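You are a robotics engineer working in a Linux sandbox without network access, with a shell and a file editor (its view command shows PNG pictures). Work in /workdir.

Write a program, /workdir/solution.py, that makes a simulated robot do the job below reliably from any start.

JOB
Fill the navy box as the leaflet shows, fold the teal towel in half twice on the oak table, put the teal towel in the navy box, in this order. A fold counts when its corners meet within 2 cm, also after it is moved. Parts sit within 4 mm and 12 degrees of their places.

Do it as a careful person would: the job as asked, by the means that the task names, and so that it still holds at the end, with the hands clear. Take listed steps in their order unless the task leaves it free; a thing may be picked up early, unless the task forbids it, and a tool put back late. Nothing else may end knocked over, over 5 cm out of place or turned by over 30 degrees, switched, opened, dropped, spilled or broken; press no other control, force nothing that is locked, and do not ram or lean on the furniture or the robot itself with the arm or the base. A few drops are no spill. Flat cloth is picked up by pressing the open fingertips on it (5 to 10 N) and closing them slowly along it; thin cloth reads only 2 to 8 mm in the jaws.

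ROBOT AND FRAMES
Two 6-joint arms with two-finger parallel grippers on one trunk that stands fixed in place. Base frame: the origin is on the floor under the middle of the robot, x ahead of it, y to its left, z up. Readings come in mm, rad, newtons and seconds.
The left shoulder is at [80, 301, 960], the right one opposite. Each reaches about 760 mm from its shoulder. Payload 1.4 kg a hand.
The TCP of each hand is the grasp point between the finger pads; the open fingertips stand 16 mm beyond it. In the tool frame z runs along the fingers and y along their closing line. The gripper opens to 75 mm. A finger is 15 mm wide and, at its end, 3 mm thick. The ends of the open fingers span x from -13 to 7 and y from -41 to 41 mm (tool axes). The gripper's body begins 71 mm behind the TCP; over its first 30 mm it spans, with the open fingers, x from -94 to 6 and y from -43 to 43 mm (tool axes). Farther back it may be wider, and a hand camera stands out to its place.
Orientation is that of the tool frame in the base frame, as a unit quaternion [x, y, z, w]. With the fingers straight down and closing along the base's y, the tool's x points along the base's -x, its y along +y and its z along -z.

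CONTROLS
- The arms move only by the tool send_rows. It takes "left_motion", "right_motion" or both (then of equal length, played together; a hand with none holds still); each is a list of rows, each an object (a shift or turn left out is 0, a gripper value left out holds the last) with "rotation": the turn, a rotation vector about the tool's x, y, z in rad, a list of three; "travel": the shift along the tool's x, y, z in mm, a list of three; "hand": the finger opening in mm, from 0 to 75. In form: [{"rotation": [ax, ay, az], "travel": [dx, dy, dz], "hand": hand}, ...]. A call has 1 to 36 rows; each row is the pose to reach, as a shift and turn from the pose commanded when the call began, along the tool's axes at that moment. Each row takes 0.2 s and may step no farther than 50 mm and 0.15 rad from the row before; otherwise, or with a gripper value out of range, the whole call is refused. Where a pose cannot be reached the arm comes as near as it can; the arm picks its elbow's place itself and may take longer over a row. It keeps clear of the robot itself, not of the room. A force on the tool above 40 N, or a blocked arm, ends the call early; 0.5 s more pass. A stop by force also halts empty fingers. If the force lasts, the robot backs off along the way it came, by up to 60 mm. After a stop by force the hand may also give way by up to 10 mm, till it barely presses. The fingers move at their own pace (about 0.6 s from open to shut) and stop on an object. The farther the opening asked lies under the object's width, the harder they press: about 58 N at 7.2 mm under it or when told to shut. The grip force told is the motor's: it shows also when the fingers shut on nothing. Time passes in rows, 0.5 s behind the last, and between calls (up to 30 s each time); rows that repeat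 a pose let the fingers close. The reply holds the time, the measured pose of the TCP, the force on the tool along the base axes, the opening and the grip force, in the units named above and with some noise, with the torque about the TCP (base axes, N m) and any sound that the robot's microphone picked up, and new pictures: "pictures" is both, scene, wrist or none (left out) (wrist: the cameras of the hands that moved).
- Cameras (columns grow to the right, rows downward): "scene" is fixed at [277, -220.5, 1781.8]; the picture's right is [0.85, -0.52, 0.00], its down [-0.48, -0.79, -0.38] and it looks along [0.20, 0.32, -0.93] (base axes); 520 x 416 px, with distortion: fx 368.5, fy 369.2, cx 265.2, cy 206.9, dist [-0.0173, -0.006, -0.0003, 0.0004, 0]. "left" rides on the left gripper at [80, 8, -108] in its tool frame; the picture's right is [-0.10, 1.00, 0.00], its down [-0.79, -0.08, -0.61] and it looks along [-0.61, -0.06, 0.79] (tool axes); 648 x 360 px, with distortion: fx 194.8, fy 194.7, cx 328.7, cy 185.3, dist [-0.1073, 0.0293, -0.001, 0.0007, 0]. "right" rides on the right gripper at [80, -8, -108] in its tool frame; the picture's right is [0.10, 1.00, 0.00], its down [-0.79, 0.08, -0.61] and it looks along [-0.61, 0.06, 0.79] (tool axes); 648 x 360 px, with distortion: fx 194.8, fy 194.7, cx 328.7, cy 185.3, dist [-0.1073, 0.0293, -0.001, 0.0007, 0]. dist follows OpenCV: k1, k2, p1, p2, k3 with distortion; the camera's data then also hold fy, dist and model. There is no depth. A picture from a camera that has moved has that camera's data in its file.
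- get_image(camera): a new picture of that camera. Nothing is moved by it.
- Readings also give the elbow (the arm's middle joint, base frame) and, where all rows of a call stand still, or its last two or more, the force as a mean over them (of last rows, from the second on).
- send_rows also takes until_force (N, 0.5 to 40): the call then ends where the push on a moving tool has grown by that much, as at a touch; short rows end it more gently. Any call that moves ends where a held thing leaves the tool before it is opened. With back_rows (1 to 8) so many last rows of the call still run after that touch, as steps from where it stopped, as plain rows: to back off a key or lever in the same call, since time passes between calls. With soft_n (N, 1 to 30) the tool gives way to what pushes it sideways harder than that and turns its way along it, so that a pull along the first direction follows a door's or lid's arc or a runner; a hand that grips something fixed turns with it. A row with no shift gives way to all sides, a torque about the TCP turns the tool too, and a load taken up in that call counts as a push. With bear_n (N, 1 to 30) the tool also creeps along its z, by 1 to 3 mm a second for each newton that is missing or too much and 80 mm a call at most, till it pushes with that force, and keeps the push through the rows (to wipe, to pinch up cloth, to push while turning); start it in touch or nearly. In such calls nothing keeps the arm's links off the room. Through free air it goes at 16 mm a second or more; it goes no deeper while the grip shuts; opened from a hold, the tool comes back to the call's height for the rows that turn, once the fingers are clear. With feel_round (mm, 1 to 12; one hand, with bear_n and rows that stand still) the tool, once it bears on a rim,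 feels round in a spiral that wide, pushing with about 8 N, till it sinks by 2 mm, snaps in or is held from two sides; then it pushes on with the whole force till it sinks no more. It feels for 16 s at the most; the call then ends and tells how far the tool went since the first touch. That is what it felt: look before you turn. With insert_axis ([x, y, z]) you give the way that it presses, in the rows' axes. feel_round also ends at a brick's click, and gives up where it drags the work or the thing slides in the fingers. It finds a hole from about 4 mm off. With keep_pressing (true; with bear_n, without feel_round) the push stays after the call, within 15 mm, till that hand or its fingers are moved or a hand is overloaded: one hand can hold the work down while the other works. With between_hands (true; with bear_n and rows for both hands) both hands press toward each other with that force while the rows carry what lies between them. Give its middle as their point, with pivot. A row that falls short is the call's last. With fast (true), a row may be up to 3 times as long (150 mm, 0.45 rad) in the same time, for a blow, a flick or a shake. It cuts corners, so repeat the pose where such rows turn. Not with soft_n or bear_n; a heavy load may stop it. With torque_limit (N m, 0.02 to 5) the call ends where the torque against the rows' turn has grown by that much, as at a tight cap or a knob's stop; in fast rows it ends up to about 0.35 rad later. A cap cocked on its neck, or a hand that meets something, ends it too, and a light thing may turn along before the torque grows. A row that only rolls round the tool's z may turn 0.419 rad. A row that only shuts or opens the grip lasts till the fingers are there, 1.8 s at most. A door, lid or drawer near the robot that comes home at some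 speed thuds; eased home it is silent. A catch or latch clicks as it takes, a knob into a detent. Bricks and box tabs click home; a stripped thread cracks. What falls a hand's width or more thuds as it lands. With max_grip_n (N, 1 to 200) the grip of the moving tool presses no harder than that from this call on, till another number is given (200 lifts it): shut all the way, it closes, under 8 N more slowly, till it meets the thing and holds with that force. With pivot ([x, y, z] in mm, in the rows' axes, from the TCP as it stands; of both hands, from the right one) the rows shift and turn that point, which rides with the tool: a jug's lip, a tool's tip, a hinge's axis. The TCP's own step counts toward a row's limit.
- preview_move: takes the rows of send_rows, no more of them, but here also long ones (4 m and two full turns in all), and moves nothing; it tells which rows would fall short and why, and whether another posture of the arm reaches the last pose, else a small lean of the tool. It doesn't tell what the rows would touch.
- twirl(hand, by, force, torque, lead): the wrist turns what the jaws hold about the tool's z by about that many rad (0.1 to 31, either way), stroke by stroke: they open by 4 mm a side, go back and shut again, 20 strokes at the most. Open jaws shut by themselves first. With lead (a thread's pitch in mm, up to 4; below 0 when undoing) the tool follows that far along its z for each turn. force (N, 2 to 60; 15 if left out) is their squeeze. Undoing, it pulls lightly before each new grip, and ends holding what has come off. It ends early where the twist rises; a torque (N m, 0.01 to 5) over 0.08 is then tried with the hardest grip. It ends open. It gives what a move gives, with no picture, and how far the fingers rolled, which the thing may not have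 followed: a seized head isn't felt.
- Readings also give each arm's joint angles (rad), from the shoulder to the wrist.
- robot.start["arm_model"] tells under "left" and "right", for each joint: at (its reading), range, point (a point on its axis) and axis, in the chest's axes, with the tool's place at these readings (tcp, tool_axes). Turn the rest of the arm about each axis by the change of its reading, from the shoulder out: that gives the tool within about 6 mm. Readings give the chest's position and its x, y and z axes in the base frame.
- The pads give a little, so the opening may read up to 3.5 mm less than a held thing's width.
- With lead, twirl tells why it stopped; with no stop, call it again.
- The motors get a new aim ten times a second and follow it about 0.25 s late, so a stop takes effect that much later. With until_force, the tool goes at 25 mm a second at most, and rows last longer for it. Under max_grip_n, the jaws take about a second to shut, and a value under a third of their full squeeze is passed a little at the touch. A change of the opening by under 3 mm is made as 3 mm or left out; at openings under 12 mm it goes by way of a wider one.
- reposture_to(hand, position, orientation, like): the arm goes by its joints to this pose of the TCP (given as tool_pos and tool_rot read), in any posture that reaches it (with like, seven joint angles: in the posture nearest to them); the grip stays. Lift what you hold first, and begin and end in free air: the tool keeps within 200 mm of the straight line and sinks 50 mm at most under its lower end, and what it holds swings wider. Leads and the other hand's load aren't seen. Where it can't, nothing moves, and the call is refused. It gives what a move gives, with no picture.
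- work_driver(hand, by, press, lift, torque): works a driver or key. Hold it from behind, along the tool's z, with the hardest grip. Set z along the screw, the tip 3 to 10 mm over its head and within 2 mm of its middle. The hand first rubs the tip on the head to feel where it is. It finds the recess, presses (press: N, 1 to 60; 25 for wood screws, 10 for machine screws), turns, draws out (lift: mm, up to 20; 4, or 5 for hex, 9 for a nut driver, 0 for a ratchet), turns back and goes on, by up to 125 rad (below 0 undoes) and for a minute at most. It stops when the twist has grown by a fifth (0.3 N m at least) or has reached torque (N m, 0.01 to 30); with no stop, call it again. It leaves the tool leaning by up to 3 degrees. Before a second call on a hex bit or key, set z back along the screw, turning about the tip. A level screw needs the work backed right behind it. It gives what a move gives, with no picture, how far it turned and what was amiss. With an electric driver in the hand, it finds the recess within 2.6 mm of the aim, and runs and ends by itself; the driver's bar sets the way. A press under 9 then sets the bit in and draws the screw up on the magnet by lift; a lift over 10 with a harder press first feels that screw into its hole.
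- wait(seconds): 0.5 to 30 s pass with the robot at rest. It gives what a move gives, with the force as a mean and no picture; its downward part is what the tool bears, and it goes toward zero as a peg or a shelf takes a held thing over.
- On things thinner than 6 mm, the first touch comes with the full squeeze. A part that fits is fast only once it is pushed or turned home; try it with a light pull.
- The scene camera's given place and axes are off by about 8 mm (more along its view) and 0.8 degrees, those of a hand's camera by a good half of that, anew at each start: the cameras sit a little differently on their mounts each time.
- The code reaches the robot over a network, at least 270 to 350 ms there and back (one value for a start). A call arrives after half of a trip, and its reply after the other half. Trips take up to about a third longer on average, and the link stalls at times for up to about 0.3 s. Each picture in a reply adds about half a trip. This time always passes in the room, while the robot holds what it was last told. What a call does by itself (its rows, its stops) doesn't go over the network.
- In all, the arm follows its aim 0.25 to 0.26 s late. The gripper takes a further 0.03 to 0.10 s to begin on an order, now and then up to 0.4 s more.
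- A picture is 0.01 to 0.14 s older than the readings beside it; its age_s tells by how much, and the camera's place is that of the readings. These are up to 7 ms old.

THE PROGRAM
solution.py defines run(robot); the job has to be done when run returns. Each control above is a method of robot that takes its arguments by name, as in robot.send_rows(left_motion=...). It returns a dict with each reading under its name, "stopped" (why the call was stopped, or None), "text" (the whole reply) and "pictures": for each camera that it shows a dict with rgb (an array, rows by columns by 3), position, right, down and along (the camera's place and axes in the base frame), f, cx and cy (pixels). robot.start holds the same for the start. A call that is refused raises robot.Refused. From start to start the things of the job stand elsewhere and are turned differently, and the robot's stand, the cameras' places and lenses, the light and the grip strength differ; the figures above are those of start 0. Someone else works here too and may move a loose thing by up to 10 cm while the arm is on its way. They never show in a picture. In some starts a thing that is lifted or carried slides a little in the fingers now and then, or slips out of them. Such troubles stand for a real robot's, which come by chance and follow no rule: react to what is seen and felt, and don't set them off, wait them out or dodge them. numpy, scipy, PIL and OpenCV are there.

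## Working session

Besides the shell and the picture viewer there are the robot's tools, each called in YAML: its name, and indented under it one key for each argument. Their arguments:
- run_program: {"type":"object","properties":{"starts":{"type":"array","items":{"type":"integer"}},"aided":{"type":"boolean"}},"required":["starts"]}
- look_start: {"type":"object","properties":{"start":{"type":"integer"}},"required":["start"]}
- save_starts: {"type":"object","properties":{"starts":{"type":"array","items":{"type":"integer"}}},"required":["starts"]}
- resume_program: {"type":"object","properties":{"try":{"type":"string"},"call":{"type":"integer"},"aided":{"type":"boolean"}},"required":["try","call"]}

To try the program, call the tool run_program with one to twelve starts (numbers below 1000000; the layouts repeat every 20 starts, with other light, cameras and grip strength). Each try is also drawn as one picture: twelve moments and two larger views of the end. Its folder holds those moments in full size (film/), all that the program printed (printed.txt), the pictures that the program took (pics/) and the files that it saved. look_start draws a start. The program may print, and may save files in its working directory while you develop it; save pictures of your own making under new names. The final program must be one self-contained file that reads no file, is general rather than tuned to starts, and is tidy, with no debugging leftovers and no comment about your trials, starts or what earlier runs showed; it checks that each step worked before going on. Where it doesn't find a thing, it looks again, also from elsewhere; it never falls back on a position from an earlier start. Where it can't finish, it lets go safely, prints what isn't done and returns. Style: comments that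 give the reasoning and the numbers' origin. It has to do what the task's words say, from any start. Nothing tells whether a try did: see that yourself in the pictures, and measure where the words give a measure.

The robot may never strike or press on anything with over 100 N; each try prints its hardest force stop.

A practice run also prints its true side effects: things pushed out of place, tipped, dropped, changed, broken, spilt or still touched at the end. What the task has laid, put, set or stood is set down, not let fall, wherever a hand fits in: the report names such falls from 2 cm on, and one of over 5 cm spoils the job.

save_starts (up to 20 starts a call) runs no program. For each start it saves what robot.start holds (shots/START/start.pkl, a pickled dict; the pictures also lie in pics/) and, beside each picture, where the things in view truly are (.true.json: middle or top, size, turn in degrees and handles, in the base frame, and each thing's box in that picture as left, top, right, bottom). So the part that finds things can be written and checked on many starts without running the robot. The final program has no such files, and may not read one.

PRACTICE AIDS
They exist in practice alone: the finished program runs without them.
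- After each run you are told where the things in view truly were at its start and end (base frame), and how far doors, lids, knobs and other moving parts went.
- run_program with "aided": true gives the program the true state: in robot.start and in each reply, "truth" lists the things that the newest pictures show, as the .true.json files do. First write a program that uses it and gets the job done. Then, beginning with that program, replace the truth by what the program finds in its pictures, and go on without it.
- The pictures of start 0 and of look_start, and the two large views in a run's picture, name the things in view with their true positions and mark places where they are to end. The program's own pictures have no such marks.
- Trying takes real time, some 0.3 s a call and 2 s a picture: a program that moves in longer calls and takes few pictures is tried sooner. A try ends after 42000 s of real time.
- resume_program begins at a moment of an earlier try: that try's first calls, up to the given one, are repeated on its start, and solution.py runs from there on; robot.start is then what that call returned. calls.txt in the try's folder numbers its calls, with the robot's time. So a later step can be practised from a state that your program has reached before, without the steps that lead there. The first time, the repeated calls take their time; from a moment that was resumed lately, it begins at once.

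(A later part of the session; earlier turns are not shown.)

View /workdir/runs/092_start308/film.png

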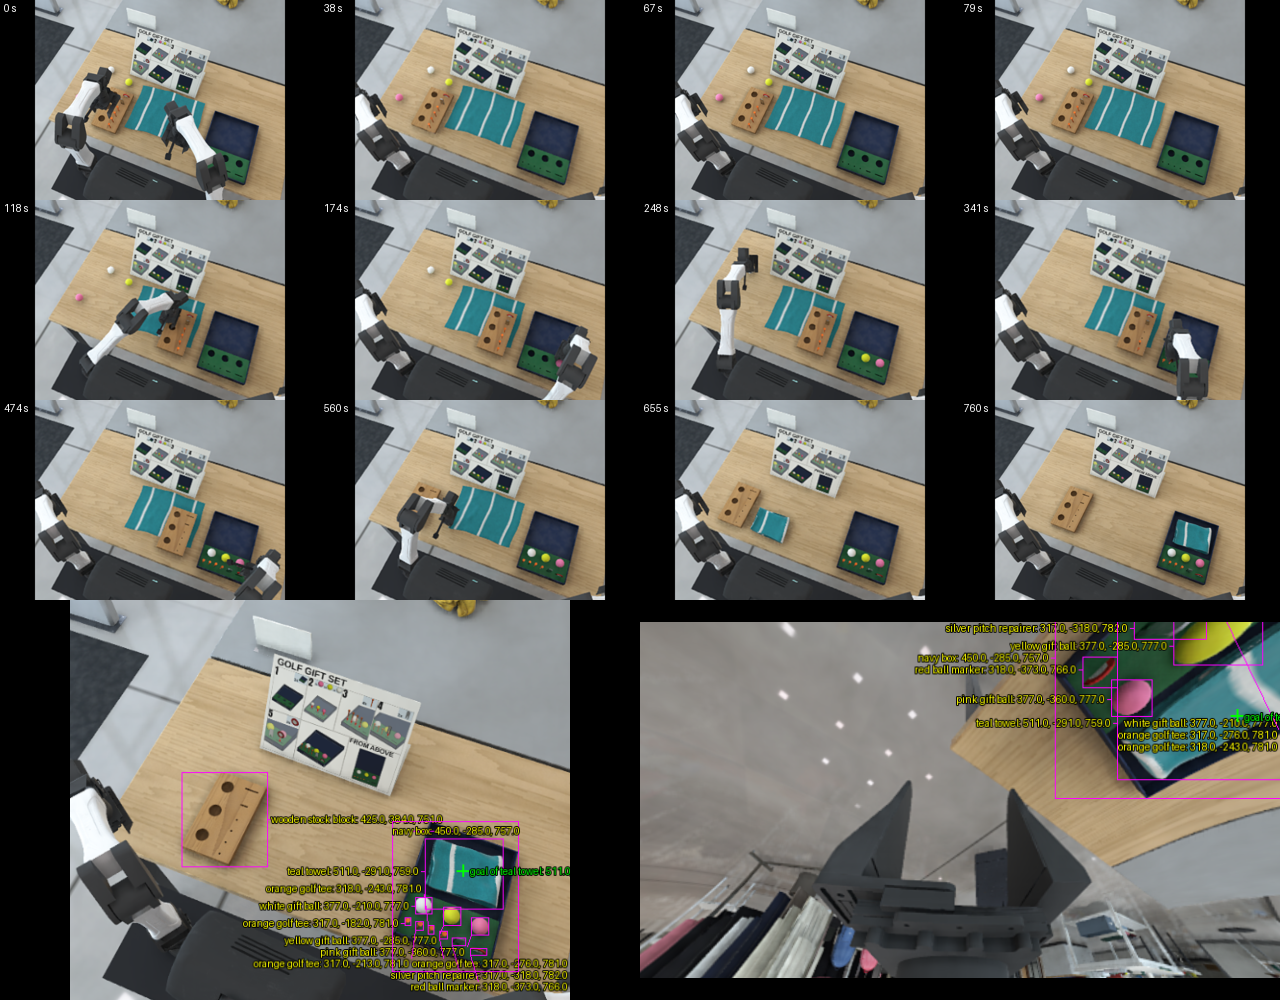

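run_program:
  starts: [312,313,314,315,316,317,318,319,320,321,337,334]

```text
start 312: the program ran to its end; ended at 689 s after 366 calls; force stops 0; side effects: none; picture: runs/093_start312/film.png
truly, at the start (base frame, mm): white gift ball middle [381.0, 582.0, 761.0], turned -11.0 degrees; yellow gift ball middle [665.0, 368.0, 761.0], turned -10.0 degrees; pink gift ball middle [597.0, 580.0, 761.0], turned -14.0 degrees; orange golf tee middle [309.0, 384.0, 781.0], turned -95.0 degrees; orange golf tee middle [345.0, 382.0, 781.0], turned -95.0 degrees; orange golf tee middle [381.0, 379.0, 781.0], turned -95.0 degrees; orange golf tee middle [416.0, 376.0, 781.0], turned -95.0 degrees; silver pitch repairer middle [464.0, 371.0, 782.0], turned -95.0 degrees; red ball marker middle [514.0, 367.0, 766.0], turned -95.0 degrees; teal towel middle [470.0, 98.0, 743.0], its own corners [[326.0, 296.0, 743.0], [327.0, -85.0, 743.0], [605.0, -95.0, 743.0], [604.0, 286.0, 745.0]], 100% lying open; oak table top [590.0, 100.0, 740.0], turned -90.0 degrees; navy box top [511.0, -235.0, 746.0], turned -90.0 degrees; wooden stock block middle [418.0, 413.0, 751.0], turned -95.0 degrees; navy box middle [450.0, -235.0, 757.0], turned -90.0 degrees
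truly, at the end (base frame, mm): white gift ball middle [377.0, -160.0, 777.0], turned -174.0 degrees; yellow gift ball middle [377.0, -235.0, 777.0], turned -150.0 degrees; pink gift ball middle [377.0, -310.0, 777.0], turned 170.0 degrees; orange golf tee middle [317.0, -225.0, 781.0], turned -122.0 degrees; orange golf tee middle [318.0, -194.0, 781.0], turned -111.0 degrees; orange golf tee middle [317.0, -164.0, 781.0], turned -104.0 degrees; orange golf tee middle [318.0, -131.0, 781.0], turned -99.0 degrees; silver pitch repairer middle [319.0, -268.0, 782.0], turned -90.0 degrees; red ball marker middle [317.0, -323.0, 766.0], turned -91.0 degrees; teal towel middle [514.0, -238.0, 758.0], its own corners [[437.0, -150.0, 751.0], [435.0, -163.0, 766.0], [431.0, -164.0, 773.0], [438.0, -164.0, 749.0]], 28% lying open; oak table top [590.0, 100.0, 740.0], turned -90.0 degrees; navy box top [511.0, -235.0, 746.0], turned -90.0 degrees; wooden stock block middle [419.0, 415.0, 751.0], turned -94.0 degrees; navy box middle [450.0, -235.0, 757.0], turned -90.0 degrees
Done.

start 313: the program ran to its end; ended at 690 s after 370 calls; force stops 0; side effects: none; picture: runs/093_start313/film.png
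truly, at the start (base frame, mm): white gift ball middle [630.0, 428.0, 761.0], turned -135.0 degrees; yellow gift ball middle [341.0, 489.0, 761.0], turned 105.0 degrees; pink gift ball middle [379.0, 405.0, 773.0], turned -93.0 degrees; orange golf tee middle [344.0, 337.0, 781.0], turned -93.0 degrees; orange golf tee middle [379.0, 336.0, 781.0], turned -93.0 degrees; orange golf tee middle [415.0, 334.0, 781.0], turned -93.0 degrees; orange golf tee middle [451.0, 332.0, 781.0], turned -93.0 degrees; silver pitch repairer middle [499.0, 329.0, 782.0], turned -93.0 degrees; red ball marker middle [549.0, 326.0, 766.0], turned -93.0 degrees; teal towel middle [563.0, 71.0, 743.0], its own corners [[404.0, 256.0, 743.0], [435.0, -123.0, 743.0], [713.0, -110.0, 743.0], [682.0, 269.0, 745.0]], 100% lying open; oak table top [640.0, 50.0, 740.0], turned -90.0 degrees; navy box top [561.0, -285.0, 746.0], turned -90.0 degrees; navy box middle [500.0, -285.0, 757.0], turned -90.0 degrees; wooden stock block middle [452.0, 369.0, 751.0], turned -93.0 degrees
truly, at the end (base frame, mm): white gift ball middle [427.0, -210.0, 777.0], turned -161.0 degrees; yellow gift ball middle [427.0, -285.0, 777.0], turned 60.0 degrees; pink gift ball middle [427.0, -360.0, 777.0], turned -165.0 degrees; orange golf tee middle [369.0, -275.0, 781.0], turned -151.0 degrees; orange golf tee middle [369.0, -243.0, 781.0], turned -142.0 degrees; orange golf tee middle [367.0, -213.0, 781.0], turned -134.0 degrees; orange golf tee middle [369.0, -181.0, 781.0], turned -128.0 degrees; silver pitch repairer middle [368.0, -317.0, 782.0], turned -91.0 degrees; red ball marker middle [367.0, -373.0, 766.0], turned -91.0 degrees; teal towel middle [555.0, -291.0, 759.0], its own corners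 [[479.0, -203.0, 754.0], [477.0, -208.0, 767.0], [478.0, -216.0, 771.0], [484.0, -215.0, 749.0]], 27% lying open; oak table top [640.0, 50.0, 740.0], turned -90.0 degrees; navy box top [561.0, -285.0, 746.0], turned -90.0 degrees; wooden stock block middle [449.0, 369.0, 751.0], turned -93.0 degrees; navy box middle [500.0, -285.0, 757.0], turned -90.0 degrees
Done.

start 314: the program ran to its end; ended at 442 s after 241 calls; force stops 0; side effects: none; picture: runs/093_start314/film.png
truly, at the start (base frame, mm): white gift ball middle [672.0, 378.0, 761.0], turned -27.0 degrees; yellow gift ball middle [424.0, 549.0, 761.0], turned -74.0 degrees; pink gift ball middle [599.0, 331.0, 761.0], turned 121.0 degrees; orange golf tee middle [319.0, 345.0, 781.0], turned -90.0 degrees; orange golf tee middle [354.0, 346.0, 781.0], turned -90.0 degrees; orange golf tee middle [390.0, 346.0, 781.0], turned -90.0 degrees; orange golf tee middle [426.0, 346.0, 781.0], turned -90.0 degrees; silver pitch repairer middle [474.0, 345.0, 782.0], turned -90.0 degrees; red ball marker middle [524.0, 345.0, 766.0], turned -90.0 degrees; teal towel middle [508.0, 72.0, 743.0], its own corners [[360.0, 267.0, 743.0], [368.0, -114.0, 743.0], [647.0, -118.0, 743.0], [638.0, 263.0, 745.0]], 100% lying open; oak table top [590.0, 50.0, 740.0], turned -90.0 degrees; navy box top [511.0, -285.0, 746.0], turned -90.0 degrees; wooden stock block middle [425.0, 382.0, 751.0], turned -90.0 degrees; navy box middle [450.0, -285.0, 757.0], turned -90.0 degrees
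truly, at the end (base frame, mm): white gift ball middle [377.0, -210.0, 777.0], turned -166.0 degrees; yellow gift ball middle [377.0, -285.0, 777.0], turned 113.0 degrees; pink gift ball middle [377.0, -360.0, 777.0], turned -33.0 degrees; orange golf tee middle [317.0, 341.0, 781.0], turned -90.0 degrees; orange golf tee middle [353.0, -245.0, 770.0], turned -93.0 degrees; orange golf tee middle [318.0, -213.0, 781.0], turned -108.0 degrees; orange golf tee middle [319.0, -181.0, 781.0], turned -99.0 degrees; silver pitch repairer middle [472.0, 344.0, 782.0], turned -90.0 degrees; red ball marker middle [526.0, 345.0, 766.0], turned -89.0 degrees; teal towel middle [508.0, 71.0, 743.0], its own corners [[360.0, 267.0, 743.0], [369.0, -115.0, 743.0], [647.0, -118.0, 743.0], [638.0, 263.0, 745.0]], 100% lying open; oak table top [590.0, 50.0, 740.0], turned -90.0 degrees; navy box top [511.0, -285.0, 746.0], turned -90.0 degrees; wooden stock block middle [425.0, 381.0, 751.0], turned -90.0 degrees; navy box middle [450.0, -285.0, 757.0], turned -90.0 degrees
Not done: box tee 3 (the tee 3 is not in its place); box tee 4; box pitch repairer; box ball marker; clear the towel; fold the towel twice and lay it in the box

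start 315: the program ran to its end; ended at 732 s after 381 calls; force stops 0; side effects: none; picture: runs/093_start315/film.png
truly, at the start (base frame, mm): white gift ball middle [537.0, 347.0, 761.0], turned 102.0 degrees; yellow gift ball middle [559.0, 453.0, 761.0], turned 8.0 degrees; pink gift ball middle [316.0, 575.0, 761.0], turned -87.0 degrees; orange golf tee middle [269.0, 395.0, 781.0], turned -90.0 degrees; orange golf tee middle [304.0, 396.0, 781.0], turned -90.0 degrees; orange golf tee middle [340.0, 396.0, 781.0], turned -90.0 degrees; orange golf tee middle [376.0, 396.0, 781.0], turned -90.0 degrees; silver pitch repairer middle [424.0, 395.0, 782.0], turned -90.0 degrees; red ball marker middle [474.0, 395.0, 766.0], turned -90.0 degrees; teal towel middle [432.0, 142.0, 743.0], its own corners [[287.0, 339.0, 743.0], [290.0, -42.0, 743.0], [568.0, -50.0, 743.0], [565.0, 331.0, 745.0]], 100% lying open; oak table top [540.0, 100.0, 740.0], turned -90.0 degrees; navy box top [461.0, -235.0, 746.0], turned -90.0 degrees; wooden stock block middle [375.0, 432.0, 751.0], turned -90.0 degrees; navy box middle [400.0, -235.0, 757.0], turned -90.0 degrees; leaflet middle [690.0, 87.0, 873.0], turned -89.0 degrees
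truly, at the end (base frame, mm): white gift ball middle [327.0, -160.0, 777.0], turned -33.0 degrees; yellow gift ball middle [327.0, -235.0, 777.0], turned -151.0 degrees; pink gift ball middle [327.0, -310.0, 777.0], turned 81.0 degrees; orange golf tee middle [267.0, -225.0, 781.0], turned -78.0 degrees; orange golf tee middle [268.0, -194.0, 781.0], turned -98.0 degrees; orange golf tee middle [267.0, -162.0, 781.0], turned -134.0 degrees; orange golf tee middle [269.0, -131.0, 781.0], turned -108.0 degrees; silver pitch repairer middle [268.0, -268.0, 782.0], turned -90.0 degrees; red ball marker middle [267.0, -321.0, 766.0], turned -90.0 degrees; teal towel middle [468.0, -243.0, 759.0], its own corners [[410.0, -146.0, 754.0], [407.0, -149.0, 766.0], [409.0, -152.0, 772.0], [407.0, -154.0, 749.0]], 27% lying open; oak table top [540.0, 100.0, 740.0], turned -90.0 degrees; navy box top [461.0, -235.0, 746.0], turned -90.0 degrees; wooden stock block middle [376.0, 435.0, 751.0], turned -90.0 degrees; navy box middle [400.0, -235.0, 757.0], turned -90.0 degrees
Done.

start 316: the program ran to its end; ended at 750 s after 394 calls; force stops 0; side effects: none; picture: runs/093_start316/film.png
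truly, at the start (base frame, mm): white gift ball middle [692.0, 350.0, 761.0], turned -152.0 degrees; yellow gift ball middle [616.0, 491.0, 761.0], turned 177.0 degrees; pink gift ball middle [372.0, 510.0, 761.0], turned -47.0 degrees; orange golf tee middle [319.0, 345.0, 781.0], turned -90.0 degrees; orange golf tee middle [354.0, 346.0, 781.0], turned -90.0 degrees; orange golf tee middle [390.0, 346.0, 781.0], turned -90.0 degrees; orange golf tee middle [426.0, 346.0, 781.0], turned -90.0 degrees; silver pitch repairer middle [474.0, 345.0, 782.0], turned -90.0 degrees; red ball marker middle [524.0, 345.0, 766.0], turned -90.0 degrees; teal towel middle [473.0, 55.0, 743.0], its own corners [[328.0, 252.0, 743.0], [331.0, -129.0, 743.0], [609.0, -136.0, 743.0], [606.0, 244.0, 745.0]], 100% lying open; oak table top [590.0, 50.0, 740.0], turned -90.0 degrees; navy box top [511.0, -285.0, 746.0], turned -90.0 degrees; navy box middle [450.0, -285.0, 757.0], turned -90.0 degrees; wooden stock block middle [425.0, 382.0, 751.0], turned -90.0 degrees
truly, at the end (base frame, mm): white gift ball middle [377.0, -210.0, 777.0], turned 80.0 degrees; yellow gift ball middle [377.0, -285.0, 777.0], turned 9.0 degrees; pink gift ball middle [377.0, -360.0, 777.0], turned 122.0 degrees; orange golf tee middle [319.0, -274.0, 781.0], turned -130.0 degrees; silver pitch repairer middle [318.0, -316.0, 782.0], turned -90.0 degrees; red ball marker middle [318.0, -372.0, 766.0], turned -90.0 degrees; teal towel middle [512.0, -293.0, 759.0], its own corners [[444.0, -202.0, 754.0], [441.0, -205.0, 766.0], [438.0, -212.0, 771.0], [446.0, -214.0, 749.0]], 27% lying open; oak table top [590.0, 50.0, 740.0], turned -90.0 degrees; navy box top [511.0, -285.0, 746.0], turned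 -90.0 degrees; wooden stock block middle [424.0, 387.0, 751.0], turned -90.0 degrees; navy box middle [450.0, -285.0, 757.0], turned -90.0 degrees
Done.

start 317: the program ran to its end; ended at 754 s after 418 calls; force stops 0; side effects: none; picture: runs/093_start317/film.png
truly, at the start (base frame, mm): white gift ball middle [366.0, 292.0, 761.0], turned -100.0 degrees; yellow gift ball middle [589.0, 487.0, 761.0], turned 61.0 degrees; pink gift ball middle [456.0, 527.0, 761.0], turned -142.0 degrees; orange golf tee middle [443.0, 314.0, 781.0], turned -85.0 degrees; orange golf tee middle [478.0, 318.0, 781.0], turned -85.0 degrees; orange golf tee middle [514.0, 321.0, 781.0], turned -85.0 degrees; orange golf tee middle [550.0, 324.0, 781.0], turned -85.0 degrees; silver pitch repairer middle [597.0, 327.0, 782.0], turned -85.0 degrees; red ball marker middle [647.0, 331.0, 766.0], turned -85.0 degrees; teal towel middle [576.0, 66.0, 743.0], its own corners [[437.0, 267.0, 743.0], [428.0, -114.0, 743.0], [706.0, -130.0, 743.0], [715.0, 251.0, 745.0]], 100% lying open; oak table top [690.0, 50.0, 740.0], turned -90.0 degrees; navy box top [611.0, -285.0, 746.0], turned -90.0 degrees; navy box middle [550.0, -285.0, 757.0], turned -90.0 degrees; wooden stock block middle [545.0, 360.0, 751.0], turned -85.0 degrees
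truly, at the end (base frame, mm): white gift ball middle [477.0, -210.0, 777.0], turned -96.0 degrees; yellow gift ball middle [477.0, -285.0, 777.0], turned 39.0 degrees; pink gift ball middle [477.0, -360.0, 777.0], turned 172.0 degrees; orange golf tee middle [419.0, -275.0, 781.0], turned -155.0 degrees; orange golf tee middle [419.0, -244.0, 781.0], turned -139.0 degrees; orange golf tee middle [417.0, -214.0, 781.0], turned -132.0 degrees; orange golf tee middle [418.0, -182.0, 781.0], turned -110.0 degrees; silver pitch repairer middle [417.0, -317.0, 782.0], turned -90.0 degrees; red ball marker middle [417.0, -371.0, 766.0], turned -90.0 degrees; teal towel middle [609.0, -292.0, 759.0], its own corners [[531.0, -211.0, 754.0], [527.0, -215.0, 767.0], [528.0, -220.0, 772.0], [537.0, -217.0, 749.0]], 27% lying open; oak table top [690.0, 50.0, 740.0], turned -90.0 degrees; navy box top [611.0, -285.0, 746.0], turned -90.0 degrees; wooden stock block middle [544.0, 363.0, 751.0], turned -85.0 degrees; navy box middle [550.0, -285.0, 757.0], turned -90.0 degrees
Done.

start 318: the program ran to its end; ended at 724 s after 376 calls; force stops 0; side effects: none; picture: runs/093_start318/film.png
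truly, at the start (base frame, mm): white gift ball middle [493.0, 465.0, 761.0], turned 170.0 degrees; yellow gift ball middle [663.0, 346.0, 761.0], turned 80.0 degrees; pink gift ball middle [360.0, 454.0, 761.0], turned -113.0 degrees; orange golf tee middle [369.0, 295.0, 781.0], turned -90.0 degrees; orange golf tee middle [404.0, 296.0, 781.0], turned -90.0 degrees; orange golf tee middle [440.0, 296.0, 781.0], turned -90.0 degrees; orange golf tee middle [476.0, 296.0, 781.0], turned -90.0 degrees; silver pitch repairer middle [524.0, 295.0, 782.0], turned -90.0 degrees; red ball marker middle [574.0, 295.0, 766.0], turned -90.0 degrees; teal towel middle [468.0, 21.0, 743.0], its own corners [[301.0, 200.0, 743.0], [348.0, -178.0, 743.0], [626.0, -153.0, 743.0], [578.0, 224.0, 745.0]], 100% lying open; oak table top [640.0, 0.0, 740.0], turned -90.0 degrees; navy box top [561.0, -335.0, 746.0], turned -90.0 degrees; navy box middle [500.0, -335.0, 757.0], turned -90.0 degrees; wooden stock block middle [475.0, 332.0, 751.0], turned -90.0 degrees
truly, at the end (base frame, mm): white gift ball middle [427.0, -260.0, 777.0], turned 10.0 degrees; yellow gift ball middle [427.0, -335.0, 777.0], turned -72.0 degrees; pink gift ball middle [427.0, -410.0, 777.0], turned 59.0 degrees; orange golf tee middle [368.0, -325.0, 781.0], turned -138.0 degrees; orange golf tee middle [369.0, -294.0, 781.0], turned -133.0 degrees; orange golf tee middle [369.0, -262.0, 781.0], turned -119.0 degrees; orange golf tee middle [367.0, -232.0, 781.0], turned -112.0 degrees; silver pitch repairer middle [368.0, -367.0, 782.0], turned -90.0 degrees; red ball marker middle [368.0, -421.0, 766.0], turned -90.0 degrees; teal towel middle [565.0, -349.0, 759.0], its own corners [[485.0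, -265.0, 755.0], [500.0, -256.0, 765.0], [504.0, -262.0, 770.0], [487.0, -274.0, 749.0]], 28% lying open; oak table top [640.0, 0.0, 740.0], turned -90.0 degrees; navy box top [561.0, -335.0, 746.0], turned -90.0 degrees; navy box middle [500.0, -335.0, 757.0], turned -90.0 degrees; wooden stock block middle [474.0, 332.0, 751.0], turned -90.0 degrees
Done.

start 319: the program ran to its end; ended at 691 s after 365 calls; force stops 0; side effects: none; picture: runs/093_start319/film.png
truly, at the start (base frame, mm): white gift ball middle [636.0, 490.0, 761.0], turned 135.0 degrees; yellow gift ball middle [420.0, 573.0, 761.0], turned -119.0 degrees; pink gift ball middle [538.0, 363.0, 761.0], turned -115.0 degrees; orange golf tee middle [230.0, 382.0, 781.0], turned -87.0 degrees; orange golf tee middle [265.0, 385.0, 781.0], turned -87.0 degrees; orange golf tee middle [301.0, 387.0, 781.0], turned -87.0 degrees; orange golf tee middle [337.0, 388.0, 781.0], turned -87.0 degrees; silver pitch repairer middle [385.0, 390.0, 782.0], turned -87.0 degrees; red ball marker middle [435.0, 392.0, 766.0], turned -87.0 degrees; teal towel middle [389.0, 139.0, 743.0], its own corners [[238.0, 331.0, 743.0], [253.0, -49.0, 743.0], [531.0, -48.0, 743.0], [516.0, 332.0, 745.0]], 100% lying open; oak table top [540.0, 100.0, 740.0], turned -90.0 degrees; navy box top [461.0, -235.0, 746.0], turned -90.0 degrees; navy box middle [400.0, -235.0, 757.0], turned -90.0 degrees; wooden stock block middle [334.0, 425.0, 751.0], turned -87.0 degrees
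truly, at the end (base frame, mm): white gift ball middle [327.0, -160.0, 777.0], turned -47.0 degrees; yellow gift ball middle [327.0, -235.0, 777.0], turned 79.0 degrees; pink gift ball middle [327.0, -310.0, 777.0], turned 28.0 degrees; orange golf tee middle [268.0, -225.0, 781.0], turned -77.0 degrees; orange golf tee middle [267.0, -195.0, 781.0], turned -129.0 degrees; orange golf tee middle [269.0, -163.0, 781.0], turned -116.0 degrees; silver pitch repairer middle [267.0, -268.0, 782.0], turned -90.0 degrees; red ball marker middle [267.0, -323.0, 766.0], turned -90.0 degrees; teal towel middle [460.0, -247.0, 759.0], its own corners [[386.0, -159.0, 755.0], [386.0, -161.0, 766.0], [382.0, -167.0, 771.0], [387.0, -171.0, 749.0]], 27% lying open; oak table top [540.0, 100.0, 740.0], turned -90.0 degrees; navy box top [461.0, -235.0, 746.0], turned -90.0 degrees; wooden stock block middle [331.0, 425.0, 751.0], turned -87.0 degrees; navy box middle [400.0, -235.0, 757.0], turned -90.0 degrees
Done.

start 320: the program ran to its end; ended at 706 s after 375 calls; force stops 0; side effects: none; picture: runs/093_start320/film.png
truly, at the start (base frame, mm): white gift ball middle [735.0, 385.0, 761.0], turned 12.0 degrees; yellow gift ball middle [394.0, 487.0, 761.0], turned -163.0 degrees; pink gift ball middle [489.0, 522.0, 761.0], turned -95.0 degrees; orange golf tee middle [384.0, 335.0, 781.0], turned -91.0 degrees; orange golf tee middle [419.0, 336.0, 781.0], turned -91.0 degrees; orange golf tee middle [455.0, 335.0, 781.0], turned -91.0 degrees; orange golf tee middle [491.0, 335.0, 781.0], turned -91.0 degrees; silver pitch repairer middle [539.0, 333.0, 782.0], turned -91.0 degrees; red ball marker middle [589.0, 333.0, 766.0], turned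 -91.0 degrees; teal towel middle [502.0, 53.0, 743.0], its own corners [[360.0, 252.0, 743.0], [357.0, -129.0, 743.0], [635.0, -141.0, 743.0], [638.0, 240.0, 745.0]], 100% lying open; oak table top [690.0, 50.0, 740.0], turned -90.0 degrees; navy box top [611.0, -285.0, 746.0], turned -90.0 degrees; wooden stock block middle [491.0, 372.0, 751.0], turned -91.0 degrees; navy box middle [550.0, -285.0, 757.0], turned -90.0 degrees
truly, at the end (base frame, mm): white gift ball middle [477.0, -210.0, 777.0], turned -129.0 degrees; yellow gift ball middle [477.0, -285.0, 777.0], turned 29.0 degrees; pink gift ball middle [477.0, -360.0, 777.0], turned 87.0 degrees; orange golf tee middle [417.0, -275.0, 781.0], turned -133.0 degrees; orange golf tee middle [418.0, -245.0, 781.0], turned -123.0 degrees; orange golf tee middle [419.0, -212.0, 781.0], turned -109.0 degrees; orange golf tee middle [416.0, -181.0, 781.0], turned -105.0 degrees; silver pitch repairer middle [418.0, -317.0, 782.0], turned -90.0 degrees; red ball marker middle [418.0, -372.0, 766.0], turned -90.0 degrees; teal towel middle [606.0, -293.0, 759.0], its own corners [[525.0, -212.0, 754.0], [522.0, -217.0, 768.0], [520.0, -224.0, 771.0], [529.0, -224.0, 749.0]], 27% lying open; oak table top [690.0, 50.0, 740.0], turned -90.0 degrees; navy box top [611.0, -285.0, 746.0], turned -90.0 degrees; wooden stock block middle [490.0, 373.0, 751.0], turned -91.0 degrees; navy box middle [550.0, -285.0, 757.0], turned -90.0 degrees
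Done.

start 321: the program ran to its end; ended at 749 s after 393 calls; force stops 0; side effects: none; picture: runs/093_start321/film.png
truly, at the start (base frame, mm): white gift ball middle [305.0, 432.0, 761.0], turned 110.0 degrees; yellow gift ball middle [629.0, 479.0, 761.0], turned 8.0 degrees; pink gift ball middle [480.0, 465.0, 773.0], turned -180.0 degrees; orange golf tee middle [369.0, 395.0, 781.0], turned -90.0 degrees; orange golf tee middle [404.0, 396.0, 781.0], turned -90.0 degrees; orange golf tee middle [440.0, 396.0, 781.0], turned -90.0 degrees; orange golf tee middle [476.0, 396.0, 781.0], turned -90.0 degrees; silver pitch repairer middle [524.0, 395.0, 782.0], turned -90.0 degrees; red ball marker middle [574.0, 395.0, 766.0], turned -90.0 degrees; teal towel middle [525.0, 139.0, 743.0], its own corners [[379.0, 335.0, 743.0], [383.0, -45.0, 743.0], [662.0, -53.0, 743.0], [658.0, 328.0, 745.0]], 100% lying open; oak table top [640.0, 100.0, 740.0], turned -90.0 degrees; navy box top [561.0, -235.0, 746.0], turned -90.0 degrees; wooden stock block middle [475.0, 432.0, 751.0], turned -90.0 degrees; navy box middle [500.0, -235.0, 757.0], turned -90.0 degrees
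truly, at the end (base frame, mm): white gift ball middle [427.0, -160.0, 777.0], turned -39.0 degrees; yellow gift ball middle [427.0, -235.0, 777.0], turned -139.0 degrees; pink gift ball middle [427.0, -310.0, 777.0], turned 87.0 degrees; orange golf tee middle [368.0, -225.0, 781.0], turned -127.0 degrees; orange golf tee middle [368.0, -195.0, 781.0], turned -118.0 degrees; orange golf tee middle [367.0, -162.0, 781.0], turned -141.0 degrees; orange golf tee middle [368.0, -131.0, 781.0], turned -132.0 degrees; silver pitch repairer middle [366.0, -268.0, 782.0], turned -90.0 degrees; red ball marker middle [368.0, -322.0, 766.0], turned -90.0 degrees; teal towel middle [567.0, -242.0, 759.0], its own corners [[499.0, -152.0, 755.0], [496.0, -155.0, 763.0], [498.0, -164.0, 767.0], [499.0, -155.0, 749.0]], 27% lying open; oak table top [640.0, 100.0, 740.0], turned -90.0 degrees; navy box top [561.0, -235.0, 746.0], turned -90.0 degrees; wooden stock block middle [472.0, 435.0, 751.0], turned -90.0 degrees; navy box middle [500.0, -235.0, 757.0], turned -90.0 degrees
Done.

start 337: the program ran to its end; ended at 719 s after 381 calls; force stops 0; side effects: none; picture: runs/093_start337/film.png
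truly, at the start (base frame, mm): white gift ball middle [366.0, 292.0, 761.0], turned -100.0 degrees; yellow gift ball middle [589.0, 487.0, 761.0], turned 61.0 degrees; pink gift ball middle [456.0, 527.0, 761.0], turned -142.0 degrees; orange golf tee middle [443.0, 314.0, 781.0], turned -85.0 degrees; orange golf tee middle [478.0, 318.0, 781.0], turned -85.0 degrees; orange golf tee middle [514.0, 321.0, 781.0], turned -85.0 degrees; orange golf tee middle [550.0, 324.0, 781.0], turned -85.0 degrees; silver pitch repairer middle [597.0, 327.0, 782.0], turned -85.0 degrees; red ball marker middle [647.0, 331.0, 766.0], turned -85.0 degrees; teal towel middle [576.0, 66.0, 743.0], its own corners [[437.0, 267.0, 743.0], [428.0, -114.0, 743.0], [706.0, -130.0, 743.0], [715.0, 251.0, 745.0]], 100% lying open; oak table top [690.0, 50.0, 740.0], turned -90.0 degrees; navy box top [611.0, -285.0, 746.0], turned -90.0 degrees; navy box middle [550.0, -285.0, 757.0], turned -90.0 degrees; wooden stock block middle [545.0, 360.0, 751.0], turned -85.0 degrees
truly, at the end (base frame, mm): white gift ball middle [477.0, -210.0, 777.0], turned -99.0 degrees; yellow gift ball middle [477.0, -285.0, 777.0], turned 40.0 degrees; pink gift ball middle [477.0, -360.0, 777.0], turned 169.0 degrees; orange golf tee middle [419.0, -276.0, 781.0], turned -152.0 degrees; orange golf tee middle [419.0, -244.0, 781.0], turned -146.0 degrees; orange golf tee middle [417.0, -213.0, 781.0], turned -139.0 degrees; orange golf tee middle [419.0, -181.0, 781.0], turned -129.0 degrees; silver pitch repairer middle [417.0, -317.0, 782.0], turned -90.0 degrees; red ball marker middle [418.0, -373.0, 766.0], turned -90.0 degrees; teal towel middle [616.0, -295.0, 759.0], its own corners [[552.0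, -203.0, 755.0], [548.0, -207.0, 770.0], [545.0, -212.0, 773.0], [554.0, -213.0, 749.0]], 28% lying open; oak table top [690.0, 50.0, 740.0], turned -90.0 degrees; navy box top [611.0, -285.0, 746.0], turned -90.0 degrees; wooden stock block middle [540.0, 362.0, 751.0], turned -85.0 degrees; navy box middle [550.0, -285.0, 757.0], turned -90.0 degrees
Done.

start 334: the program ran to its end; ended at 722 s after 372 calls; force stops 0; side effects: none; picture: runs/093_start334/film.png
truly, at the start (base frame, mm): white gift ball middle [672.0, 378.0, 761.0], turned -27.0 degrees; yellow gift ball middle [424.0, 549.0, 761.0], turned -74.0 degrees; pink gift ball middle [599.0, 331.0, 761.0], turned 121.0 degrees; orange golf tee middle [319.0, 345.0, 781.0], turned -90.0 degrees; orange golf tee middle [354.0, 346.0, 781.0], turned -90.0 degrees; orange golf tee middle [390.0, 346.0, 781.0], turned -90.0 degrees; orange golf tee middle [426.0, 346.0, 781.0], turned -90.0 degrees; silver pitch repairer middle [474.0, 345.0, 782.0], turned -90.0 degrees; red ball marker middle [524.0, 345.0, 766.0], turned -90.0 degrees; teal towel middle [508.0, 72.0, 743.0], its own corners [[360.0, 267.0, 743.0], [368.0, -114.0, 743.0], [647.0, -118.0, 743.0], [638.0, 263.0, 745.0]], 100% lying open; oak table top [590.0, 50.0, 740.0], turned -90.0 degrees; navy box top [511.0, -285.0, 746.0], turned -90.0 degrees; wooden stock block middle [425.0, 382.0, 751.0], turned -90.0 degrees; navy box middle [450.0, -285.0, 757.0], turned -90.0 degrees
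truly, at the end (base frame, mm): white gift ball middle [377.0, -210.0, 777.0], turned -171.0 degrees; yellow gift ball middle [377.0, -285.0, 777.0], turned 127.0 degrees; pink gift ball middle [377.0, -360.0, 777.0], turned -36.0 degrees; orange golf tee middle [319.0, -275.0, 781.0], turned -128.0 degrees; orange golf tee middle [317.0, -244.0, 781.0], turned -118.0 degrees; orange golf tee middle [319.0, -212.0, 781.0], turned -113.0 degrees; orange golf tee middle [319.0, -181.0, 781.0], turned -99.0 degrees; silver pitch repairer middle [318.0, -317.0, 782.0], turned -90.0 degrees; red ball marker middle [317.0, -372.0, 766.0], turned -90.0 degrees; teal towel middle [512.0, -296.0, 758.0], its own corners [[444.0, -203.0, 754.0], [440.0, -208.0, 765.0], [442.0, -216.0, 772.0], [445.0, -213.0, 749.0]], 27% lying open; oak table top [590.0, 50.0, 740.0], turned -90.0 degrees; navy box top [511.0, -285.0, 746.0], turned -90.0 degrees; wooden stock block middle [424.0, 384.0, 751.0], turned -89.0 degrees; navy box middle [450.0, -285.0, 757.0], turned -90.0 degrees
Done.
```

```bash
cd /workdir; rm dev/judge.py; cat src/65_parts.py; tail -45 runs/093_start314/calls.txt; ls runs/093_start314/pics | grep png | tail -30; cat dev/mp.py
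```

```text
# ---------------------------------------------------------------- tees, repairer and marker

FLOOR = 6.0  # the height of the holes' floors, alike in the block and in the insert
PART_OPENING = 26.0
TEE_LENGTH = 70.0


class Part:
    """A part with its hole in the block and in the box. A flat one is held by its faces.
    Its key point is its top; that of the marker, a disc, is its middle."""

    def __init__(self, name, stock, slot, length, flat, disc=False):
        self.name, self.stock, self.slot, self.length, self.flat, self.disc = name, stock, slot, length, flat, disc
        self.width = 4.0 if flat else 12.0
        # The pads take the upper 17 mm of a part; that leaves them 5 mm over the insert.
        self.in_hand = np.array([-1.5, 0.0, 21.0 if disc else -1.0])

    def key(self, hole):
        return np.array([hole[0], hole[1], FLOOR + (self.length / 2 if self.disc else self.length)])

    def shows(self, view, box):
        """Whether a picture shows the part's top where it is when the part stands in the box."""
        top = np.r_[self.slot[:2], FLOOR + self.length]
        if not self.flat:
            return tee_head(view, box @ top, 8) is not None
        # The repairer's faces mirror the insert. Its top edge, like the marker's, is a line that
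        # is less green than what lies 7 mm to either side; the part may lean by 6 mm.
        lines = redness(view.colours(view.project(box @ (top + grid(13, 1.0) * [1, 0.5, 0])))).reshape(27, 27)
        ridge = np.median(lines[7:-7] - np.maximum(lines[:-14], lines[14:]), 1)
        return ridge.max() > 0.15

    def ways(self, arm, thing, hole):
        """The headings (in the thing's frame) and leans at which an arm can hold it in a hole."""
        point = thing @ self.key(hole)
        ahead = 0.0 if self.flat else arm.bearing(point) - thing.yaw
        for lean in np.radians([0, -6, 6, -12, 12, -18, 18, 24, 30, 36]):
            for heading in ahead + np.radians([90, -90] if self.flat else [0, 30, -30]):
                pose = holding(point, thing.R @ hand_axes(heading, lean), self.in_hand)
                if min(arm.slack(pose), arm.slack(pose.raised(35))) > REACH_MARGIN:
                    yield heading, lean

    def plan(self, arm, block, box, taken=None):
        """The cost, the way to take it (unless that is given) and the way to place it; None if
        there are none. To stay upright, all but the disc need one and the same lean for both."""
        takes = [taken] if taken else self.ways(arm, block, self.stock)
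        # A flat part turned about is as good, but left as it stood if that costs little.
        options = [((abs(take[1]) + abs(place[1])) / 2 + 0.2 * (self.flat and take[0] != place[0]), take, place)
                   for take, place in itertools.product(takes, self.ways(arm, box, self.slot))
                   if self.disc or take[1] == place[1]]
        return min(options, key=lambda option: option[0], default=(math.inf, None, None))


# The farthest tee goes first: the fingers' slanting backs would meet one that stood beyond.
PARTS = [Part(f"tee {k + 1}", stock, hole, TEE_LENGTH, False)
         for k, (stock, hole) in enumerate(zip(STOCK_TEES[::-1], TEE_HOLES))]
PARTS += [Part("pitch repairer", STOCK_REPAIRER, REPAIRER_SLOT, 72.0, True),
          Part("ball marker", STOCK_MARKER, MARKER_SLOT, 40.0, True, disc=True)]


def tee_head(view, near, reach):
    """The middle of a tee's top face, within reach of a point at its height, or None. Seen from
    above, the head is a disc 12 mm wide that is much redder than what lies round it."""
    spots = near - UP * 2 + grid(reach, 0.5)
    disc, ring = np.vstack([circle(2, 5), circle(4.5, 12)]), circle(8, 16)
    inner, outer = (redness(view.colours(view.project(spots[:, None] + offsets @ facing(view, near))))
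                    for offsets in (disc, ring))
    score = np.minimum(inner, 0.8).mean(1) - np.clip(outer, 0.25, 0.8).mean(1)
    best = (score > score.max() - 0.015) & (np.linalg.norm(spots - spots[score.argmax()], axis=1) < 5)
    return spots[best].mean(0) + UP * 2 if score.max() > 0.18 else None


def tee_tip(view, top, tip):
    """Follow a held tee's shaft over the insert to its end. Gives that pixel, or None."""
    start, end = view.project([top, tip])
    along = unit(end - start) * view.scale(tip)
    side = np.array([-along[1], along[0]])
    # A strip of the picture round the supposed tip, in steps of 0.2 mm, with the shaft lengthwise.
    ahead, aside = np.arange(-26, 32, 0.2), np.arange(-14, 14.1, 0.2)
    strip = view.colours(end + ahead[:, None, None] * along + aside[:, None] * side)
    ground = is_green(strip)
    if ground.mean() < 0.3:
        return None
    red, green, _ = channels(strip)
    # The first measure is zero on the insert, lit or shaded, and in a hole; the second is zero
    # on the tee (its green is 0.6 of its red), so that a lit side does not shift the outline.
    orange = red - np.median(red[ground] / green[ground]) * green
    cover = 1 - (green - 0.6 * red) / np.median((green - 0.6 * red)[ground])
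    # The end has 10 mm of shaft behind it and none ahead of it or beside it.
    behind, front = (ndimage.uniform_filter(orange, (size, 20), origin=(origin, 0), mode="nearest")
                     for size, origin in ((51, 25), (21, -10)))
    beside = np.maximum(np.roll(behind, 28, 1), np.roll(behind, -28, 1))
    score = (behind - front - beside)[60:-25, 28:-28]
    row, column = np.add(np.unravel_index(score.argmax(), score.shape), (60, 28))
    profile = orange[row - 30:row + 20, column - 5:column + 6].mean(1)
    if score.max() < 12 or profile[-1] > profile[:12].mean() / 2:
        return None
    across = np.median(cover[row - 50:row - 10, column - 28:column + 29], 0)
    middle = aside[column - 28:column + 29][across > across.max() / 2].mean()
    last = row - 30 + np.flatnonzero(profile > profile[:12].mean() / 2)[-1]
    return end + ahead[last] * along + middle * side


def tip_in_hand(view, top, tip):
    """A tee swivels on its head between the pads. Gives its tip anew, in the tool's frame."""
    pixel = tee_tip(view, *(view.tool @ [top, tip]))
    if pixel is None:
        return tip
    ray, head = view.rays(pixel), view.tool @ top - view.pose.p
    beyond = math.sqrt(max(norm(tip - top) ** 2 - norm(np.cross(ray, head)) ** 2, 0))
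    return view.tool.inv() @ (view.pose.p + ray * (ray @ head + beyond))


class Parts:
    """Moves the small parts from the block to their holes in the insert."""

    # Where a flat part is tried if it does not go in: across its slot, then also along it.
    NUDGES = [(0, 0), (0, 0), (0.9, 0), (-0.9, 0), (0, 1.5), (0, -1.5), (1.8, 0), (-1.8, 0),
              (0.9, 2), (-0.9, -2), (0.9, -2), (-0.9, 2), (0, 3.5), (0, -3.5), (2.7, 0), (-2.7, 0)]

    def __init__(self, bench):
        self.bench = bench
        self.arm = bench.filler
        self.taken = None  # the way in which the part was taken

    def held(self, part):
        return max(part.width - 4, 1.0) < self.arm.opening < part.width + 2

    def take(self, part):
        """Draw a part from the block. Gives its two ends in the tool's frame, or None."""
        bench, arm = self.bench, self.arm

        def above(block):
            self.taken = part.plan(arm, block, bench.box)[1]
            if self.taken is None:
                raise Trouble(f"the {part.name} stands out of reach")
            return block @ holding(part.key(part.stock), hand_axes(*self.taken), part.in_hand).raised(32)

        view, here, hover = bench.visit(arm, "block", above, PART_OPENING, SAFE_Z + 10)
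        if here is None:
            return None
        R, key = hover.R, part.key(part.stock)
        # A tee leans in its hole, so that its head may be 5 mm off, or far more after a slip.
        # It is sighted until it shows midway between the fingers, which then hide none of it.
        for _ in range(0 if part.flat else 3):
            head = tee_head(view, bench.block @ key, 8)
            head = tee_head(view, bench.block @ key, 22) if head is None else head
            if head is None:
                return None
            key = bench.block.inv() @ head
            if abs((view.tool.inv() @ head)[1]) < 4:
                break
            arm.move(holding(here @ key, R, part.in_hand).raised(32), 8)
            view, seen = bench.watch(arm, "block")
            here = seen or here
        grasp = holding(here @ key, R, part.in_hand)
        if arm.approach(grasp, 8):
            # A leaning tee jams if it is pushed farther over, so it is righted as it is drawn.
            righting = here.R @ (part.key(part.stock) - key) * 0.7
            ends = arm.pose.inv() @ np.array([here @ key, here @ [*part.stock[:2], FLOOR] - righting])
            ends[:, 1] = 0  # the pads bring it into their middle plane
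            arm.grip(0, max_grip_n=200)
            if self.held(part) and self.draw_out(grasp.shifted(righting)) and self.held(part):
                return ends
            if self.held(part):
                arm.move(grasp, 3)
        arm.grip(PART_OPENING)
        arm.move(grasp.raised(35), 12)
        return None

    def draw_out(self, grasp):
        """Tells whether the part came free. If it jams, the arm sags under the block's 5 N."""
        arm = self.arm
        for height, speed in ((2, 4), (18, 5), (35, 10)):
            pose = grasp.raised(height)
            if not arm.move(pose, speed) or arm.force[2] < -2.2 and arm.pose.p[2] < pose.p[2] - 6:
                return False
        return True

    def insert(self, part, ends):
        """Find the hole by pecking: the part is lowered, and lifted again where it meets the
        insert, so that it is never dragged. Tells whether it went home."""
        bench, arm = self.bench, self.arm
        top, tip = ends

        def above(box):
            way = part.plan(arm, bench.block, box, self.taken)[2]
            if way is None:
                raise Trouble("the box stands out of reach")
            R = hand_axes(*way)
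            return holding(box @ part.slot, box.R @ R, lowest(R)).raised(16)

        def lowest(R):
            return top - R.T @ UP * part.length / 2 if part.disc else tip

        view, here, hover = bench.visit(arm, "box", above, 0, TABLE_Z + 100 + part.length)
        if here is None:
            return False
        R = hover.R
        tip = lowest(R) if part.flat else tip_in_hand(view, top, tip)
        length = norm(tip - top)
        offset = np.zeros(3)  # where the hand lands, less where it is sent
        for across, along in self.NUDGES:
            if not self.held(part):
                return False
            askew = np.cross(R @ unit(tip - top), -UP)
            if not part.flat and norm(askew) > 0.025:
                R = arm.eased(holding(bench.box @ part.slot, turn(askew) @ R, tip), tip).R
            nudge = np.array([across, along, 0]) * (1 if part.flat else 0.6)
            entry = holding(bench.box @ (part.slot + nudge) - offset, R, tip)
            if self.peck(entry, tip):
                return True
            view, here = bench.watch(arm, "box")
            if here is None:
                return False
            end = view.tool @ tip
            if end[2] < TABLE_Z + INSERT_TOP - 6:
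                end = bench.box @ part.slot  # it has found the hole, but binds in it
            else:
                # It stands on the insert, so the picture tells exactly where a tee's end is.
                landed = (end - entry @ tip) * [1, 1, 0]
                offset = landed if norm(landed - offset) < 5 else offset
                pixel = None if part.flat else tee_tip(view, *(view.tool @ [top, tip]))
                end = end if pixel is None else view.on_level(pixel, TABLE_Z + INSERT_TOP)
            shown = view.tool.inv() @ np.r_[end[:2], TABLE_Z + INSERT_TOP] - top
            tip = top + unit(shown) * max(norm(shown), length - 2)
        return False

    def peck(self, entry, tip):
        """Lower a part's tip through the entry, as long as it goes freely. Tells whether it is home.

        Friction and play leave the hand a millimetre or two off, according to the way each joint
        last moved. So every joint backs off first, and comes in the way that it will go down:
        then each peck lands off by the same amount, which can be allowed for."""
        arm = self.arm
        high, low, deep = (arm.row(entry.raised(height)) for height in (14, 4, -5))
        back = low - np.where(deep >= high, 1, -1) * np.maximum(np.abs(low - high), 0.014)
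        lift = arm.row(arm.pose.raised(max(0, (entry.raised(10) @ tip - arm.pose @ tip)[2])))
        rows = arm.line(arm.wanted, lift, 8) + [back, back] + arm.line(back, low, 6) + [low]
        arm.play(rows + arm.line(low, deep, 3))
        # It goes on in stages, as the wrist would buckle under a part that stands on the rim.
        for depth, force, further in ((5, 4.5, 11), (11, 6.5, INSERT_TOP - FLOOR)):
            if (entry @ tip - arm.pose @ tip)[2] < depth - 2.5 or arm.force[2] > force:
                return False
            arm.move(entry.raised(-further), 4)
        return (entry @ tip - arm.pose @ tip)[2] > 14

    def in_place(self, part):
        """Whether the part is seen to stand in its hole, from either of two sides."""
        bench, arm = self.bench, self.arm
        for heading in (0.25, -0.25):
            def above(box):
                point = box @ part.slot
                return bench.over(arm, point, 100, box.yaw + heading - arm.bearing(point))

            view, here, _ = bench.visit(arm, "box", above, WIDE_OPEN)
            if here is not None and part.shows(view, bench.box):
                return True
        return False

    def box(self, part):
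        arm, ends = self.arm, None
        for _ in range(6):
            if not self.held(part):
                ends = self.take(part)
            if ends is not None and (self.insert(part, ends) or not self.held(part)):
                arm.grip(PART_OPENING)
                arm.move(arm.pose.raised(35), 14)
                if self.in_place(part):
                    return
        raise Trouble(f"the {part.name} is not in its place")
197 375.1 s send_rows
198 376.7 s send_rows
199 377.8 s send_rows
200 379.4 s send_rows
201 380.7 s send_rows
202 381.0 s get_image
203 383.3 s send_rows
204 383.7 s get_image
205 386.8 s send_rows
206 387.1 s get_image
207 389.0 s send_rows
208 389.3 s get_image
209 391.0 s send_rows
210 391.4 s get_image
211 393.1 s send_rows
212 393.4 s get_image
213 395.2 s send_rows
214 395.5 s get_image
215 400.2 s send_rows
216 405.3 s send_rows
217 405.6 s get_image
218 407.3 s send_rows
219 409.4 s send_rows
220 410.9 s send_rows
221 412.4 s send_rows
222 413.9 s send_rows
223 414.2 s get_image
224 415.5 s send_rows
225 417.0 s send_rows
226 417.3 s get_image
227 419.8 s send_rows
228 421.3 s send_rows
229 421.6 s get_image
230 424.3 s send_rows
231 425.7 s send_rows
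232 426.1 s get_image
233 428.7 s send_rows
234 430.2 s send_rows
235 430.5 s get_image
236 432.4 s send_rows
237 434.7 s send_rows
238 436.2 s send_rows
239 438.1 s send_rows
240 438.4 s get_image
241 442.1 s send_rows
160_left.png
165_left.png
168_right.png
171_right.png
176_right.png
181_right.png
183_right.png
190_right.png
193_right.png
200_right.png
202_right.png
210_right.png
212_right.png
220_right.png
222_right.png
230_right.png
237_right.png
239_right.png
242_right.png
244_right.png
246_right.png
248_right.png
250_right.png
253_left.png
260_left.png
263_left.png
266_left.png
269_left.png
273_left.png
278_left.png
"""python3 dev/mp.py rundir cols scale name name ... -> view/a.png from a run's pics/"""
import cv2,sys,numpy as np
d,cols,sc=sys.argv[1],int(sys.argv[2]),float(sys.argv[3]);ims=[]
for n in sys.argv[4:]:
    im=cv2.imread(f'/workdir/runs/{d}/pics/{n}.png');im=cv2.resize(im,None,fx=sc,fy=sc,interpolation=cv2.INTER_CUBIC)
    cv2.putText(im,n,(5,20),0,.6,(0,0,255),2);ims.append(im)
while len(ims)%cols: ims.append(ims[0]*0)
cv2.imwrite('/workdir/view/a.png',np.vstack([np.hstack(ims[i:i+cols]) for i in range(0,len(ims),cols)]))
```

```bash
cd /workdir && sed -n 165,200p runs/093_start314/calls.txt | tr '\n' ';'; python3 dev/mp.py 093_start314 3 0.8 212_right 220_right 222_right 230_right 237_right 239_right 242_right 244_right 246_right
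```

```text
165 320.6 s send_rows;166 322.3 s send_rows;167 323.9 s send_rows;168 324.3 s get_image;169 326.6 s send_rows;170 326.9 s get_image;171 329.2 s send_rows;172 330.8 s send_rows;173 331.8 s send_rows;174 333.7 s send_rows;175 335.1 s send_rows;176 338.6 s send_rows;177 339.0 s get_image;178 342.6 s send_rows;179 343.0 s get_image;180 347.1 s send_rows;181 348.5 s send_rows;182 350.2 s send_rows;183 351.7 s send_rows;184 353.4 s send_rows;185 354.7 s send_rows;186 355.0 s get_image;187 357.6 s send_rows;188 357.9 s get_image;189 360.0 s send_rows;190 361.5 s send_rows;191 362.6 s send_rows;192 364.4 s send_rows;193 365.9 s send_rows;194 369.6 s send_rows;195 369.9 s get_image;196 373.6 s send_rows;197 375.1 s send_rows;198 376.7 s send_rows;199 377.8 s send_rows;200 379.4 s send_rows;
```

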